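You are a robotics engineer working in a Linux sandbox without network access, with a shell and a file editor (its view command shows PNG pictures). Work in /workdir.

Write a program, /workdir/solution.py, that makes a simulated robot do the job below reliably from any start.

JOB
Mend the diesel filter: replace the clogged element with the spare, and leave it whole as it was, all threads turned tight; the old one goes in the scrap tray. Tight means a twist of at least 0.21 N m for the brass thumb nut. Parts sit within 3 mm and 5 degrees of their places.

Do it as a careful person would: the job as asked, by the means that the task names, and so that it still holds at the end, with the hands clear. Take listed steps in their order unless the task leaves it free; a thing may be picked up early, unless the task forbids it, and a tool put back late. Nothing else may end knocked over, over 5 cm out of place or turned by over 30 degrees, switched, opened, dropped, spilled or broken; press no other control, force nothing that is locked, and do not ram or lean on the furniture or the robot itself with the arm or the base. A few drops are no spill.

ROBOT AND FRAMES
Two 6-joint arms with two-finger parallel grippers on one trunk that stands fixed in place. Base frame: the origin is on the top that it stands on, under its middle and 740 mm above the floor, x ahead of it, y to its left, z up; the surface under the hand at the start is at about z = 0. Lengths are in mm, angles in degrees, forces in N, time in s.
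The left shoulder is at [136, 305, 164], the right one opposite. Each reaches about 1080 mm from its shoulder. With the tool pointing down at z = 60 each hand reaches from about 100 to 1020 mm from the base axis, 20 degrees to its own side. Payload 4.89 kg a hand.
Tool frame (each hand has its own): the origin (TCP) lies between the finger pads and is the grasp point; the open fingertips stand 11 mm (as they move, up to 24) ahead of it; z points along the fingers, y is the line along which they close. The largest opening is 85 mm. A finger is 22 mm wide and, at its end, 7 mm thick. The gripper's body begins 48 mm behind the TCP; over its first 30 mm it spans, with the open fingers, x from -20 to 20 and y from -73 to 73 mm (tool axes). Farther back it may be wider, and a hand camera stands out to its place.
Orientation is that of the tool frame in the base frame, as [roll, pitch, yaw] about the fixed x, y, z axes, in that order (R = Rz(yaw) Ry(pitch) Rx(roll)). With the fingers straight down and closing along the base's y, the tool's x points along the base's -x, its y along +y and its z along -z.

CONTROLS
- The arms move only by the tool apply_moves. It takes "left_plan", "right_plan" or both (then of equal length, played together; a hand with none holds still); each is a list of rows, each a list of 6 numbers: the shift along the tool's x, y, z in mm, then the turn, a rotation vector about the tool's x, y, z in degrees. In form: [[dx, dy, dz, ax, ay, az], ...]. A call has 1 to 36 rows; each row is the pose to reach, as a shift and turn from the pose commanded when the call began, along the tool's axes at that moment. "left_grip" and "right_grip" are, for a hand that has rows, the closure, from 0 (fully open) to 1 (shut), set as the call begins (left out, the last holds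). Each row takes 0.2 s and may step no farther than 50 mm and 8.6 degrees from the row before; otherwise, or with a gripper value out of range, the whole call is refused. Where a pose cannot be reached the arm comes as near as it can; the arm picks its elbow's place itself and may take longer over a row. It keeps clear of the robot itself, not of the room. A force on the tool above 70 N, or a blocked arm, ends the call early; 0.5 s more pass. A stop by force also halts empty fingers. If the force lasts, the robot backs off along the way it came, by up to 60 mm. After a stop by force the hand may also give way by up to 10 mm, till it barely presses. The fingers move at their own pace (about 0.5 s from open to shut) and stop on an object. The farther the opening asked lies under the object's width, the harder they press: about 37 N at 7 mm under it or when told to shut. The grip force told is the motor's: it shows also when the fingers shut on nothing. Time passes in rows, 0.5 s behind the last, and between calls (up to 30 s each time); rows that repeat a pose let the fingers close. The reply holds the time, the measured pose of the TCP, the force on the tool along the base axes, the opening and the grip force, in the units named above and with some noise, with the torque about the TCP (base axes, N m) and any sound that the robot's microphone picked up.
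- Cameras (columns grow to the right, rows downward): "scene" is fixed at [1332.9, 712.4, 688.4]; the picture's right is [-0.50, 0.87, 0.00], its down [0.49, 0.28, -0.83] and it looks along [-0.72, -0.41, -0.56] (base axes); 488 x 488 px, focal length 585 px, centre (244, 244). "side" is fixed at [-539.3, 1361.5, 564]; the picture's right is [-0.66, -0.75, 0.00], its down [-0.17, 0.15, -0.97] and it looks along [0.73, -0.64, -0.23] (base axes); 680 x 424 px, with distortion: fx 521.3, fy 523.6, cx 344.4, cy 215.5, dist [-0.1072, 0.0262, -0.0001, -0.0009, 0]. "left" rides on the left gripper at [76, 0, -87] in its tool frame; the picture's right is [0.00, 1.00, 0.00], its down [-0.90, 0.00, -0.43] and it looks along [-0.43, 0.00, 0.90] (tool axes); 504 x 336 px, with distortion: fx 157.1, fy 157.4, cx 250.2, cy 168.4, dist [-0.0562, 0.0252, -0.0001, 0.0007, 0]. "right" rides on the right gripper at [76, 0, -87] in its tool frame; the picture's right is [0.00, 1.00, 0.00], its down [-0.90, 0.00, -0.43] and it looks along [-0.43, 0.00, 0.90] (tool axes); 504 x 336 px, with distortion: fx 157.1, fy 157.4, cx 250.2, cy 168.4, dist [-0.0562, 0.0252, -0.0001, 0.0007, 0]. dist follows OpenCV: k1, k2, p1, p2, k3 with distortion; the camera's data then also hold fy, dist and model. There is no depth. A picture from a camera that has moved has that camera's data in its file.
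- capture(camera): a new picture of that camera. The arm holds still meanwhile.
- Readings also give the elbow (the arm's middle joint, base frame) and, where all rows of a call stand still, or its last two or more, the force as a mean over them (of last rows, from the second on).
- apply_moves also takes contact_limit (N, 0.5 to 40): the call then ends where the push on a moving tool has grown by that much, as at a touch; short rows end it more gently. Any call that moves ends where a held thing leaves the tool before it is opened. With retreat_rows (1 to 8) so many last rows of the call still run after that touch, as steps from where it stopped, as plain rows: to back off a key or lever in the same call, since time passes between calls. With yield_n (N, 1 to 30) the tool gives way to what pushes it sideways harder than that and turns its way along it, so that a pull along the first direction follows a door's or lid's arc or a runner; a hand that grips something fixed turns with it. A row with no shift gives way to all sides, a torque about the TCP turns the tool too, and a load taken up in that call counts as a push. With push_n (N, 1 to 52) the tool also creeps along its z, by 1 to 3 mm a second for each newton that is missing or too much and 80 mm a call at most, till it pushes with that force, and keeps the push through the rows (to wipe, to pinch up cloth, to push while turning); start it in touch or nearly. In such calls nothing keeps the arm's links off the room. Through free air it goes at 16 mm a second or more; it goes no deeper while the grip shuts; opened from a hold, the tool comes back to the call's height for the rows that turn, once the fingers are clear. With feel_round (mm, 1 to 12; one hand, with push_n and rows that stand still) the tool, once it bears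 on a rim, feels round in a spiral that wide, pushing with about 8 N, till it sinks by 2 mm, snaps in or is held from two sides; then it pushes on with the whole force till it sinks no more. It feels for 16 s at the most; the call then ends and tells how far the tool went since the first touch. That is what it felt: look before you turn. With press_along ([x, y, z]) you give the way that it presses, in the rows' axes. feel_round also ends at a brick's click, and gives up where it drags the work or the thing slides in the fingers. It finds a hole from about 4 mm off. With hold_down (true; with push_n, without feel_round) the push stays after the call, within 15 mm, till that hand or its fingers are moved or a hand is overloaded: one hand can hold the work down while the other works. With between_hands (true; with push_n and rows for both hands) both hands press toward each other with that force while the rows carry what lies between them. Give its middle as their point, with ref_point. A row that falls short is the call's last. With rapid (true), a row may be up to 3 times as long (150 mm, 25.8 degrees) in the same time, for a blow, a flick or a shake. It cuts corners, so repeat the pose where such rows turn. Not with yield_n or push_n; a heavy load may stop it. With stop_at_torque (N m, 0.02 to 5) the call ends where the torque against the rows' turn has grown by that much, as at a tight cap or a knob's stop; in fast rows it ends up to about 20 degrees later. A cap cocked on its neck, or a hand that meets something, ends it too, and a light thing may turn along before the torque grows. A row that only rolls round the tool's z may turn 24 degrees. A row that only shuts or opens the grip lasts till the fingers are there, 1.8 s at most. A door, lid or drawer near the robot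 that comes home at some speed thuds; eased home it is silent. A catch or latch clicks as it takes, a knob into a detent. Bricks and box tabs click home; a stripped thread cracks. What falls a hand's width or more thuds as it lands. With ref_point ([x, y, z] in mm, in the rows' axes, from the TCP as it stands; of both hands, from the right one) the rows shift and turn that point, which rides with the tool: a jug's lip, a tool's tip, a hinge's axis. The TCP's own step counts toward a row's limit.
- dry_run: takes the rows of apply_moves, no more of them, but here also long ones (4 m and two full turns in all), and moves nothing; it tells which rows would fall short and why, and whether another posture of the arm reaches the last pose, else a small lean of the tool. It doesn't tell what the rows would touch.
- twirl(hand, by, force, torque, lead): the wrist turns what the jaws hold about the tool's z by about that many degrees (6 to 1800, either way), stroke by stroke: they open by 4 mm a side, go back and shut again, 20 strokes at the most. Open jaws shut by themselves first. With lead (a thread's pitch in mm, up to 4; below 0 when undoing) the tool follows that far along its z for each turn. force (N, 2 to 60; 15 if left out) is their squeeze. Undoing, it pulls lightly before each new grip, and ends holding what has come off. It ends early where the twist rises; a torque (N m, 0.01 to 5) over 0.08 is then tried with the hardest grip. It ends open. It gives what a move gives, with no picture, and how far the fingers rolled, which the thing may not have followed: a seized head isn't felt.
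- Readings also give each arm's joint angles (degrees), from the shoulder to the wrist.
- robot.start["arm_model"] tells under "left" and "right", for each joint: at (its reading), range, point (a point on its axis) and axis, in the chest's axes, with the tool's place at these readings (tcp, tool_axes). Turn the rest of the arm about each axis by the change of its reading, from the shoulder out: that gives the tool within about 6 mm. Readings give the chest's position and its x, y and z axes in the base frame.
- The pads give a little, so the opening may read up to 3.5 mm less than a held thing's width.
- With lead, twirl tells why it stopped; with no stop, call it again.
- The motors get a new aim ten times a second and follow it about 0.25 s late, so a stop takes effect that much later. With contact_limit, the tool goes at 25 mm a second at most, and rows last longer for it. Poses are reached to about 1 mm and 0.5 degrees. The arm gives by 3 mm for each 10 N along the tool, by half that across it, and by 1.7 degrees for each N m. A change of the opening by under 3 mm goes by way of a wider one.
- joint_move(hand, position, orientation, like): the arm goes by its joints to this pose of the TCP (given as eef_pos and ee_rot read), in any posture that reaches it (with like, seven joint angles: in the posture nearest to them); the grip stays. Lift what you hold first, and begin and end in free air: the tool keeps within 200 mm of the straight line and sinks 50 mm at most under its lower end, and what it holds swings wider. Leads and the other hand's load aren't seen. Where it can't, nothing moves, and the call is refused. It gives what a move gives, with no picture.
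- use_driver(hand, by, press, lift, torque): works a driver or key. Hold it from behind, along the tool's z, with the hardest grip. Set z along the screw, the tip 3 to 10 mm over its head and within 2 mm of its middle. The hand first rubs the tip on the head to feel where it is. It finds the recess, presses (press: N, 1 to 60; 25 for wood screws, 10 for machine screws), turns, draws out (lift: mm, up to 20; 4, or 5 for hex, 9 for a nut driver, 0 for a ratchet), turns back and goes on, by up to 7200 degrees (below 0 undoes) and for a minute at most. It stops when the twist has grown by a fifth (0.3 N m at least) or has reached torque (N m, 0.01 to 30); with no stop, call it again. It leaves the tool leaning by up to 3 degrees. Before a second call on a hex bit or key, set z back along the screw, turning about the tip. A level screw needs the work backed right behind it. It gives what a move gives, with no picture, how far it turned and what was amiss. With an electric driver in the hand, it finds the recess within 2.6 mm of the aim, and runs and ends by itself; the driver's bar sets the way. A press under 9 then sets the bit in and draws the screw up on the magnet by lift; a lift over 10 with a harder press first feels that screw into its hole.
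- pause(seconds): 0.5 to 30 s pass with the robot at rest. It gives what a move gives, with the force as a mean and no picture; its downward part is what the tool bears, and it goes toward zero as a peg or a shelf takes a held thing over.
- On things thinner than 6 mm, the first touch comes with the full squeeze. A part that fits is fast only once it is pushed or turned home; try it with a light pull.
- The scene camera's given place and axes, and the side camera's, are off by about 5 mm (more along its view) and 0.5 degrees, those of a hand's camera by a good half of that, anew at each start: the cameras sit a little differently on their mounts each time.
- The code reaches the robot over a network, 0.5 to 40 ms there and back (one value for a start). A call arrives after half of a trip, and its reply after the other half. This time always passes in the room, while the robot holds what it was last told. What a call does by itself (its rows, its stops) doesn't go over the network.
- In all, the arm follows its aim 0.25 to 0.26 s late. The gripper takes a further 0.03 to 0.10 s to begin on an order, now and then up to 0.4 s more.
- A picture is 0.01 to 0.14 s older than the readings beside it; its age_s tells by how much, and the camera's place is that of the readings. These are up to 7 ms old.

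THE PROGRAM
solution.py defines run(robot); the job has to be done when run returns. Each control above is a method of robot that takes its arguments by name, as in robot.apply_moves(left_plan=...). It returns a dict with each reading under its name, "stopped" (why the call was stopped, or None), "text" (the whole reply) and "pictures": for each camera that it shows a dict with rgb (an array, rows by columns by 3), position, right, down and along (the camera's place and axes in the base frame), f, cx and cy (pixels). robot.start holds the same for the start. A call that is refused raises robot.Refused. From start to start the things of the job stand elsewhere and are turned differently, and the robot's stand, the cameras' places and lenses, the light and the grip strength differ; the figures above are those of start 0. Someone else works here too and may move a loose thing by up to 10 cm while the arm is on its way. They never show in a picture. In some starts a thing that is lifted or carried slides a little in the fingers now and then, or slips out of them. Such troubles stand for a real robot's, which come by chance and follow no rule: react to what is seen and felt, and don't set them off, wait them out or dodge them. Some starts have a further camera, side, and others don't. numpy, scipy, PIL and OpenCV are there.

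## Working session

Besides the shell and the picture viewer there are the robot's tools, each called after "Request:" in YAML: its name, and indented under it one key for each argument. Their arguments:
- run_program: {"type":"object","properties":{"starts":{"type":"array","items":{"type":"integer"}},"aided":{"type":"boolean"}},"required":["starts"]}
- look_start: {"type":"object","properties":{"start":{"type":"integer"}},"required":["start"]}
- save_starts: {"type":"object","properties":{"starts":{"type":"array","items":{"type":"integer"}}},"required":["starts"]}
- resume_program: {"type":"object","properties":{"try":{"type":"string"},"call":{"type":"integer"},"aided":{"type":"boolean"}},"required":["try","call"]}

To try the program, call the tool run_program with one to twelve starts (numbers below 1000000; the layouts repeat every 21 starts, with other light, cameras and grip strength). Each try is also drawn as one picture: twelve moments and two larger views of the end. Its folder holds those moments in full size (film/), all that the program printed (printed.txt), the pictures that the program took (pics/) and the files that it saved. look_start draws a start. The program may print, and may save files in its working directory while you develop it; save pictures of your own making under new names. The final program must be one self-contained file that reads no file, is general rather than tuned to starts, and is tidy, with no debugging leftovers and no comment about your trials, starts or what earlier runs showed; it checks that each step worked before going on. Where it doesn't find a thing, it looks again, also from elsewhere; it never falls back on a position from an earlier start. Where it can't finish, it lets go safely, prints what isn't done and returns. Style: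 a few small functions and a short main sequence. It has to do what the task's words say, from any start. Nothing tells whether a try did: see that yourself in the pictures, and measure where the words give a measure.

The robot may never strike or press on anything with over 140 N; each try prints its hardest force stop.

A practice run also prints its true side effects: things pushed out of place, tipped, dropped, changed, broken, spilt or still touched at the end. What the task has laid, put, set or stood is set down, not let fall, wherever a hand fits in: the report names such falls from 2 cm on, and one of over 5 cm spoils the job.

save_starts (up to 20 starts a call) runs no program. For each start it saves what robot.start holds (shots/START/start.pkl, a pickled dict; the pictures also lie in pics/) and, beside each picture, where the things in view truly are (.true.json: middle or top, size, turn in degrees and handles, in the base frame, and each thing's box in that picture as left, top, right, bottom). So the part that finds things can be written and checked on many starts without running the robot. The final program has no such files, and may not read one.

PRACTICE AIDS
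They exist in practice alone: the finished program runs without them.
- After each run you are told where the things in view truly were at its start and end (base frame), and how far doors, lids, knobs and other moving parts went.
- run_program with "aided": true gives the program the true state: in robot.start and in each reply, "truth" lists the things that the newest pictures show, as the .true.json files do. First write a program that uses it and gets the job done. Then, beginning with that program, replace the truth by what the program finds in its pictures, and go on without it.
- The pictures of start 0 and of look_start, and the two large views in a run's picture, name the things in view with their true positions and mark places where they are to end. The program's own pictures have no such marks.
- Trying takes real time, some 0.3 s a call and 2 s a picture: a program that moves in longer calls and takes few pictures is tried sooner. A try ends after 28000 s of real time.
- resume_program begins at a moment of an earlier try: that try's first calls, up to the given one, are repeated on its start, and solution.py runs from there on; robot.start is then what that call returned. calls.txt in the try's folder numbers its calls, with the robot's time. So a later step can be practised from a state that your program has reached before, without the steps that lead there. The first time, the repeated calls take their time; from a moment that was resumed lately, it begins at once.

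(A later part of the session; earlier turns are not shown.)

View /workdir/pics/z.png

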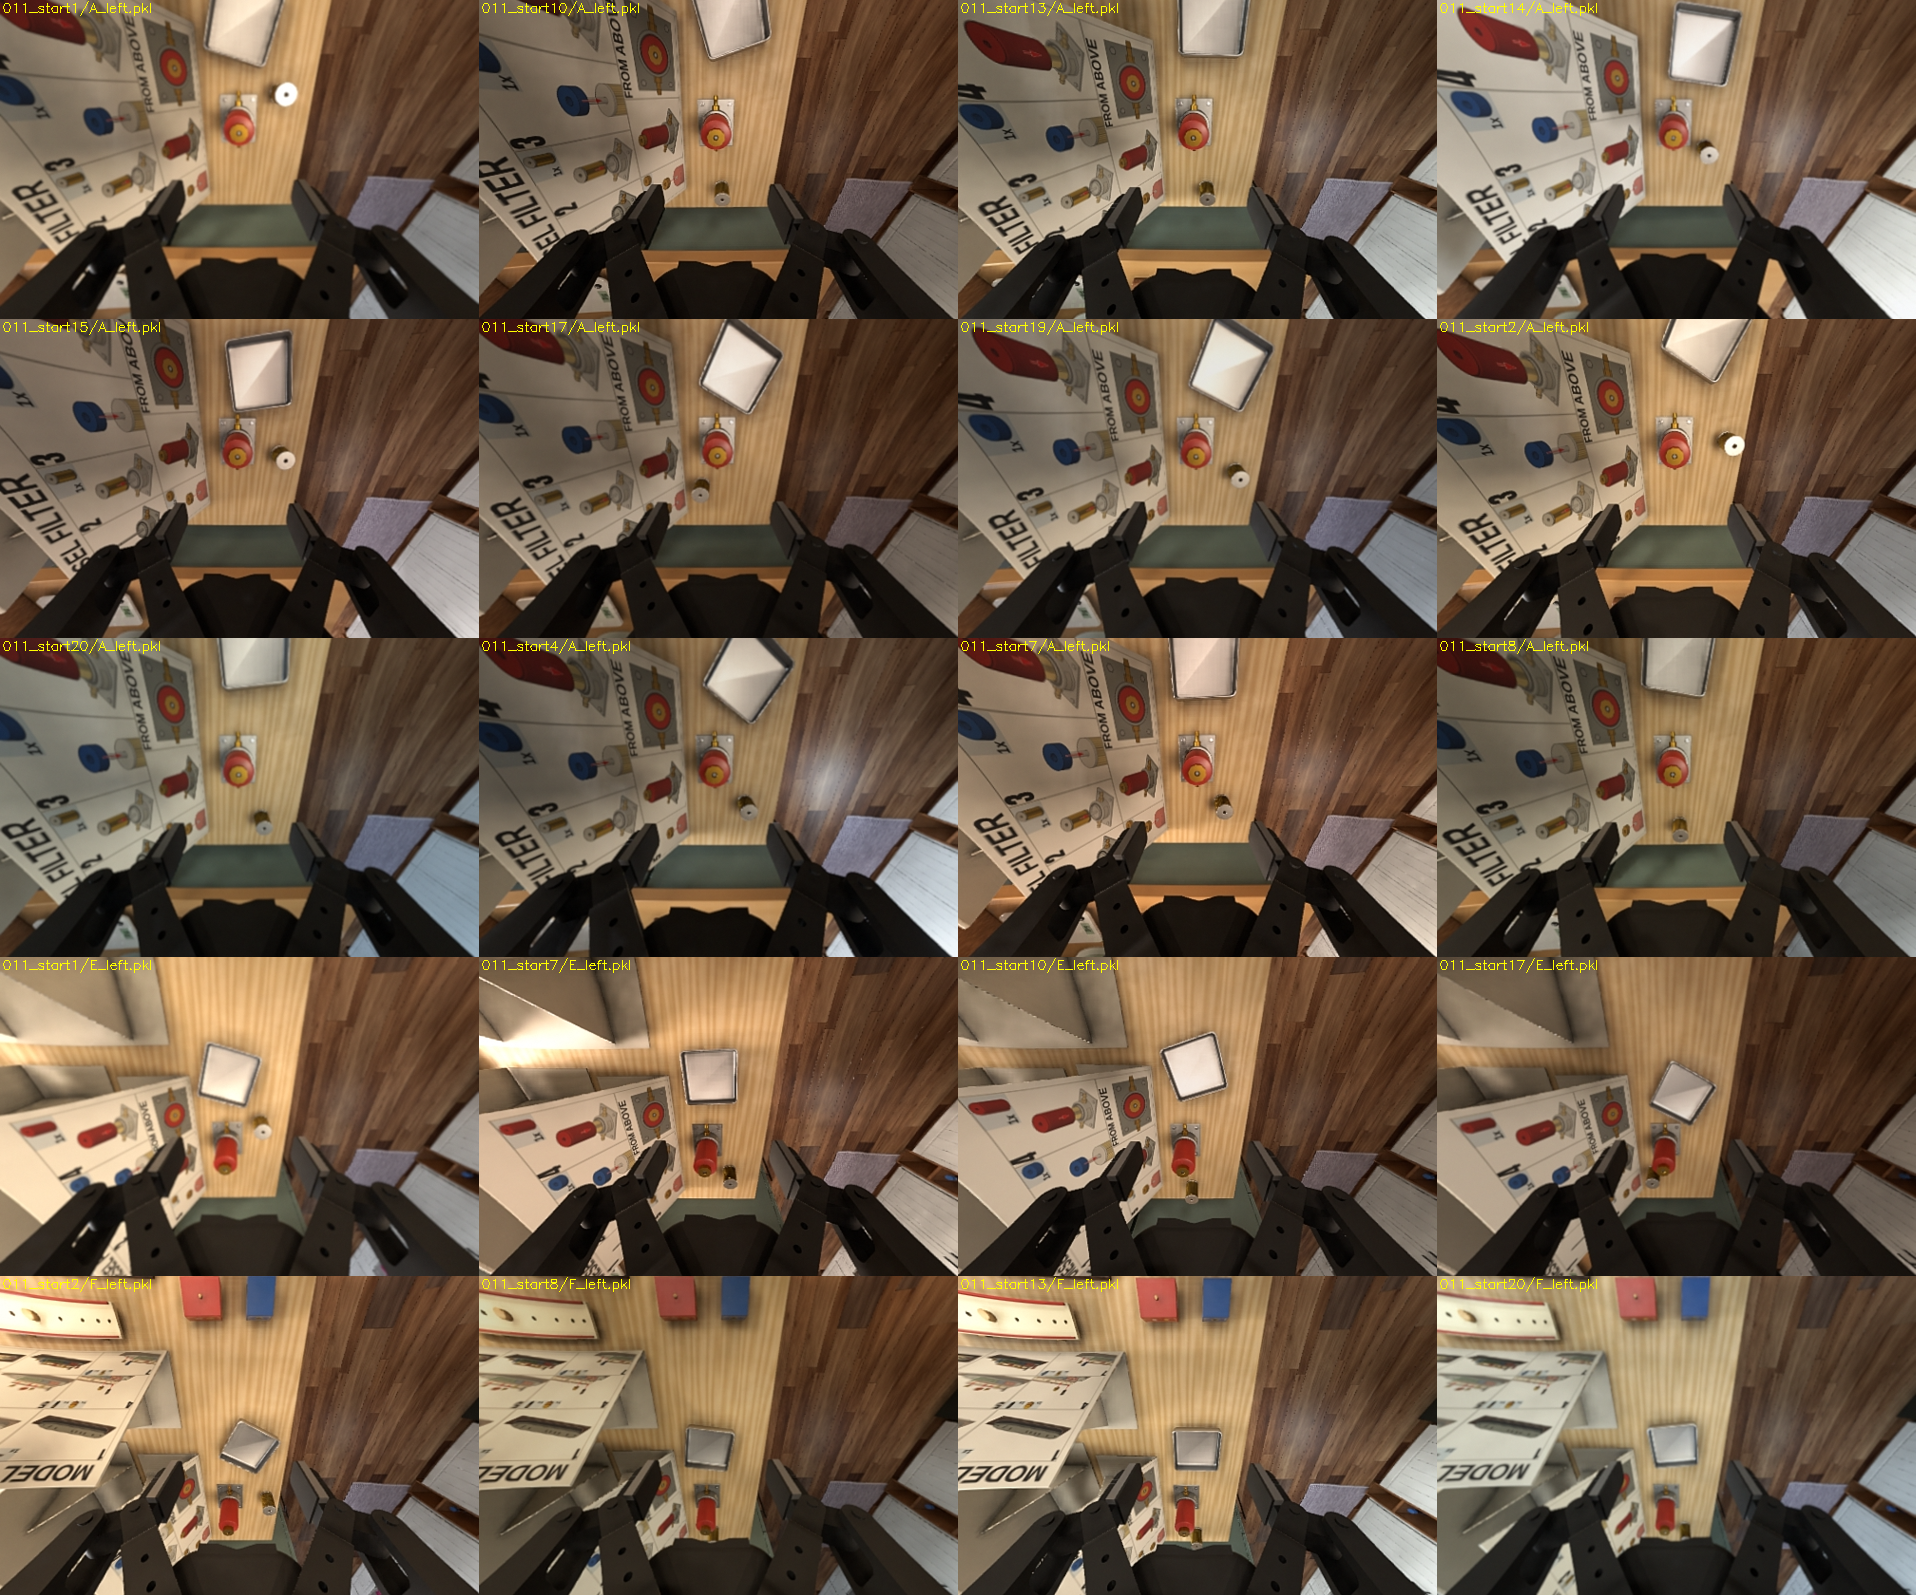

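View /workdir/pics/z2.png

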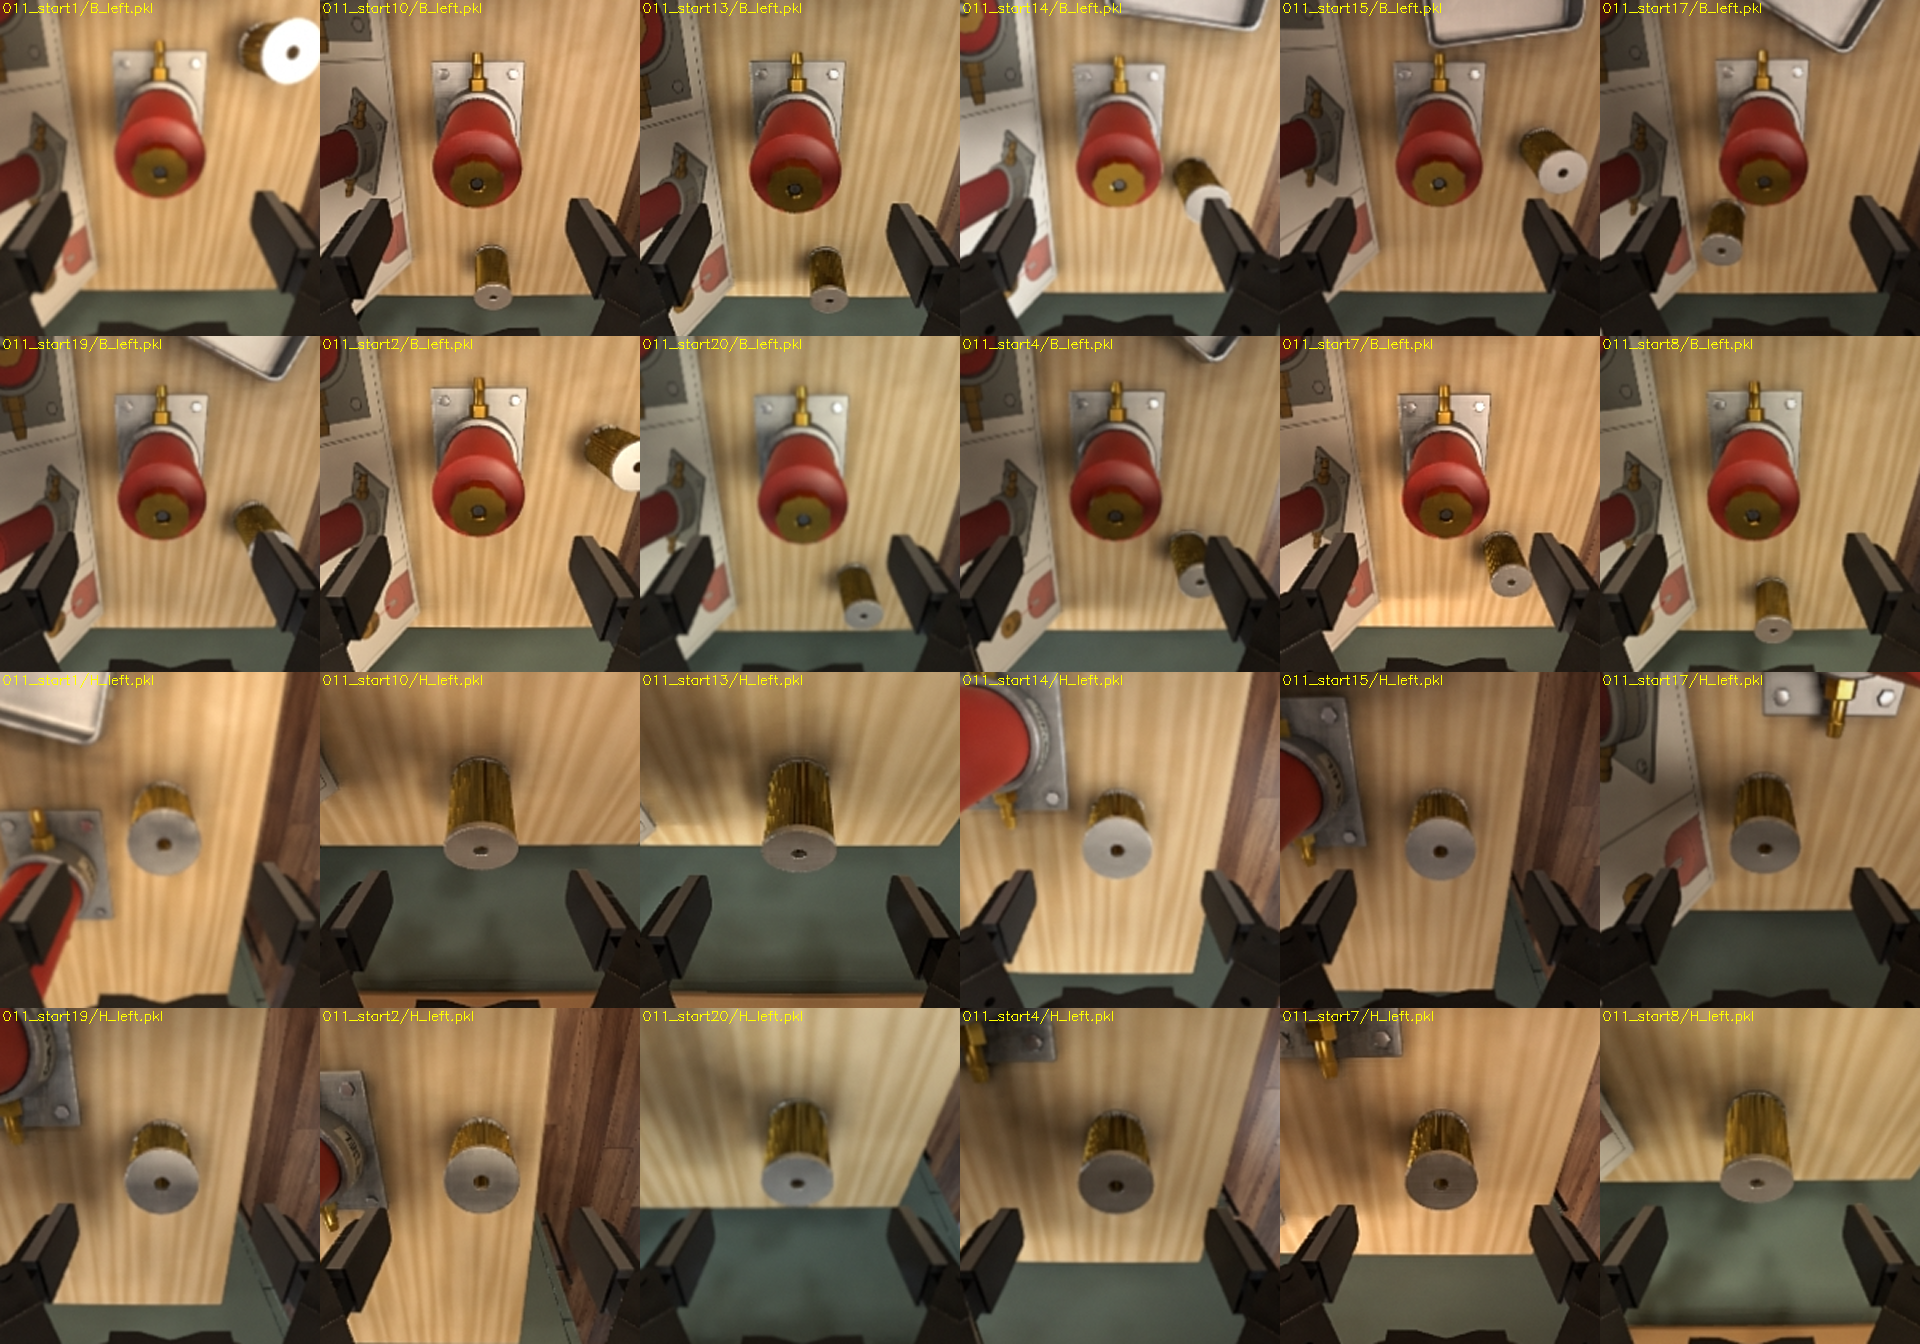

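```bash
cd /workdir; ls; ls dev runs; cat dev/lib.py; cat dev/mont.py; nproc; free -g
```

```text
dev
pics
runs
shots
solution.py
start0
dev:
e1.py
e2.py
e3.py
lib.py
mont.py

runs:
003_start0
004_start0
005_start0
006_start0
007_start0
008_start0
009_start0
010_start0
011_start1
011_start10
011_start13
011_start14
011_start15
011_start17
011_start19
011_start2
011_start20
011_start4
011_start7
011_start8
import numpy as np, cv2, pickle
from scipy.spatial.transform import Rotation as Rot

def down(yaw=0.0, lean=0.0):
    """Tool axes with the fingers down; yaw about the vertical, lean about the closing line."""
    return (Rot.from_euler('z', yaw, degrees=True) * Rot.from_euler('y', 180 - lean, degrees=True)).as_matrix()

class Hand:
    def __init__(s, robot):
        s.robot = robot; s.log=[]
        s.take(robot.start)
        s.cp, s.cR = s.p.copy(), s.R.copy()
    def take(s, r):
        s.r = r
        if 'left_eef_pos' in r:
            s.p = np.array(r['left_eef_pos'], float)
            s.R = Rot.from_euler('xyz', r['left_ee_rot'], degrees=True).as_matrix()
            s.gap = r['left_finger_gap']; s.f=np.array(r['left_ft_force'])
        return r
    def show(s, tag):
        r=s.r
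        extra={k:v for k,v in r.items() if not k.startswith(('left','right','chest','clock','text','stopped','truth','pictures'))}
        print(tag, 't',r.get('clock'), r['left_eef_pos'], r['left_ee_rot'], 'F', r.get('left_mean force',r['left_ft_force']), 'T', r['left_ft_torque'], 'gap', r['left_finger_gap'], r['left_grip_force'], (r['stopped'] or '').replace('the force on the tool changed by as much as was asked; the commanded pose now lies on the row\'s line, as far along as the tool got','CONTACT'), extra or '')
    def sync(s):
        s.cp, s.cR = s.p.copy(), s.R.copy()
    def rows(s, p, R, step=40, turn=8):
        d = s.cR.T @ (np.array(p, float) - s.cp)
        w = Rot.from_matrix(s.cR.T @ R).as_rotvec(degrees=True)
        n = int(max(1, np.ceil(np.linalg.norm(d) / step), np.ceil(np.linalg.norm(w) / turn)))
        return [list(map(float, np.r_[d, w] * k / n)) for k in range(1, n + 1)]
    def move(s, p=None, R=None, step=40, hold=0, **kw):
        p = s.cp if p is None else np.array(p,float); R = s.cR if R is None else R
        rows = s.rows(p, R, step)
        rows += [rows[-1]]*hold
        r = s.take(s.robot.apply_moves(left_plan=rows, **kw))
        if r['stopped']: s.sync()
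        else: s.cp, s.cR = p.copy(), R.copy()
        return r
    def grip(s, gap):
        return s.take(s.robot.apply_moves(left_plan=[[0]*6], left_grip=float(np.clip(1-gap/85,0,1))))
    def snap(s, tag, cam='left'):
        r = s.robot.capture(camera=cam)
        pic = r['pictures'][cam]
        s.tr=r
        pickle.dump(dict(pic=pic,p=s.p,R=s.R,gap=s.gap,truth=r.get('truth')), open(f'{tag}_{cam}.pkl','wb'))
        return pic
    def roll(s, deg, dz=0, per=22, hold=0, **kw):
        n=int(np.ceil(abs(deg)/per))
        rows=[[0,0,dz*k/n,0,0,deg*k/n] for k in range(1,n+1)]; rows+=[rows[-1]]*hold
        r=s.take(s.robot.apply_moves(left_plan=rows,**kw))
        if r['stopped']: s.sync()
        else:
            s.cp=s.cp+s.cR[:,2]*dz; s.cR=s.cR@Rot.from_euler('z',deg,degrees=True).as_matrix()
        return r
    def settle(s, p, R=None, tol=0.25, n=5):
        p=np.array(p,float); R=s.cR.copy() if R is None else R
        s.move(p,R,hold=1)
        for i in range(n):
            e=p-s.p; w=Rot.from_matrix(R@s.R.T).as_rotvec()
            if np.linalg.norm(e[:2])<tol and np.degrees(np.linalg.norm(w))<0.3: break
            s.move(s.cp+0.7*e, Rot.from_rotvec(0.7*w).as_matrix()@s.cR, hold=1)
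import sys,cv2,numpy as np,pickle
# usage: mont.py out cols scale [crop x0,y0,x1,y1|-] files...
out,cols,sc,crop=sys.argv[1],int(sys.argv[2]),float(sys.argv[3]),sys.argv[4]
ims=[]
for f in sys.argv[5:]:
    im=pickle.load(open(f,'rb'))['pic']['rgb'][:,:,::-1].copy() if f.endswith('pkl') else cv2.imread(f)
    if crop!='-':
        x0,y0,x1,y1=map(int,crop.split(',')); im=im[y0:y1,x0:x1]
    im=cv2.resize(im,None,fx=sc,fy=sc,interpolation=cv2.INTER_CUBIC)
    cv2.putText(im,'/'.join(f.replace('/pics','').split('/')[-2:]),(2,12),0,0.45,(0,255,255),1)
    ims.append(im)
H=max(i.shape[0] for i in ims);W=max(i.shape[1] for i in ims)
ims=[cv2.copyMakeBorder(i,0,H-i.shape[0],0,W-i.shape[1],0) for i in ims]
while len(ims)%cols: ims.append(np.zeros_like(ims[0]))
cv2.imwrite(out,np.vstack([np.hstack(ims[i:i+cols]) for i in range(0,len(ims),cols)]))
2
               total        used        free      shared  buff/cache   available
Mem:               3           0           3           0           0           3
Swap:              0           0           0
```

```bash
cd /workdir; cat dev/e2.py; cat dev/e3.py; cat shots/0/pics/000_scene.true.json | head -120; ls runs/011_start1
```

```text
def brief(r):
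    print('   ',' | '.join(l for l in r['text'].split('\n') if not l.startswith(('right','chest','left_elbow','left_joint','left_eef','left_ee_','left_ft','clock','left_finger','left_grip'))))
def truth(r, *names):
    for t in r.get('truth',{}).get('things',[]) if isinstance(r.get('truth'),dict) else (r.get('truth') or []):
        if any(w in t['name'] for w in names): print('     T',t['name'],t.get('centre'),t['yaw'],t.get('tilt'),t.get('foot_top_z'))
def run(robot):
    h=Hand(robot)
    T={t['name']:t for t in (robot.start['truth']['things'] if isinstance(robot.start['truth'],dict) else robot.start['truth'])}
    h.move([830,320,300],down(0),step=48); h.snap('A'); h.snap('A','scene')
    h.move([830,320,170],step=48); h.snap('B')
    h.roll(-120); h.snap('C')
    h.roll(240); h.snap('D')
    h.roll(-120)
    s=np.array(T['spare']['centre'],float)
    d=np.hypot(s[0]-60,s[1]-420); lean=np.clip((d-850)/4.5,0,35)
    R=down(0,lean)
    h.move([830,320,200]); h.move([s[0],s[1],64]-R[:,2]*110,R); h.show('spare'); h.snap('G')
    h.move([s[0],s[1],64]-R[:,2]*45,R); h.show('spare'); h.snap('H')
    h.move([s[0],s[1],64]-R[:,2]*110,R)
    h.move([800,340,250],down(0),step=48)
    h.move([640,350,300],step=48); h.snap('E')
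    h.move([480,350,300],step=48); h.snap('F')
{"time_s": 0.0, "things": [{"name": "spare", "centre": [940.0, 355.0, 32.0], "size": [44.0, 44.0, 64.0], "yaw": 54.0, "tilt": 0, "foot_top_z": [0.0, 64.0], "box": [142, 398, 178, 455]}, {"name": "filter cover", "centre": [830.0, 320.0, 76.0], "size": [59.0, 59.0, 81.0], "yaw": -180.0, "tilt": 0, "foot_top_z": [35.0, 116.0], "box": [162, 314, 204, 379]}, {"name": "brass thumb nut", "centre": [830.0, 320.0, 124.0], "size": [32.0, 32.0, 15.0], "yaw": -180.0, "tilt": 0, "foot_top_z": [116.0, 131.0], "box": [170, 310, 193, 330]}, {"name": "scrap tray", "top": [694.0, 372.0, 4.0], "size": [116.0, 116.0], "yaw": -7.0}, {"name": "model boat leaflet", "centre": [469.0, -20.0, 133.0], "size": [420.0, 193.0, 265.0], "yaw": -90.0, "tilt": 0, "foot_top_z": [0.0, 265.0], "box": [43, 94, 256, 268]}, {"name": "cabin roof", "centre": [322.0, -20.0, 21.0], "size": [245.0, 58.0, 17.0], "yaw": -90.0, "tilt": 0, "foot_top_z": [12.0, 29.0]}, {"name": "model hull", "centre": [205.0, -20.0, 26.0], "size": [420.0, 100.0, 51.0], "yaw": -90.0, "tilt": 0, "foot_top_z": [0.0, 51.0], "box": [224, 152, 298, 199]}, {"name": "red cabin", "centre": [290.0, 280.0, 21.0], "size": [70.0, 56.0, 42.0], "yaw": -90.0, "tilt": 0, "foot_top_z": [0.0, 42.0], "box": [289, 195, 329, 227]}, {"name": "blue cabin", "centre": [290.0, 390.0, 17.0], "size": [50.0, 56.0, 34.0], "yaw": -90.0, "tilt": 0, "foot_top_z": [0.0, 34.0], "box": [339, 208, 372, 239]}]}A_left.pkl
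A_scene.pkl
B_left.pkl
C_left.pkl
D_left.pkl
E_left.pkl
F_left.pkl
G_left.pkl
H_left.pkl
calls.txt
film
film.png
pics
printed.txt
solution.py
```

```bash
cd /workdir; python dev/mont.py /tmp/m.png 2 1.5 - start0/pics/000_scene.png start0/pics/000_side.png runs/011_start1/A_left.pkl runs/011_start1/B_left.pkl; python dev/mont.py /tmp/m2.png 2 1.7 - runs/011_start4/C_left.pkl runs/011_start4/E_left.pkl runs/011_start4/F_left.pkl runs/011_start4/G_left.pkl
```

```text
(no output)
```

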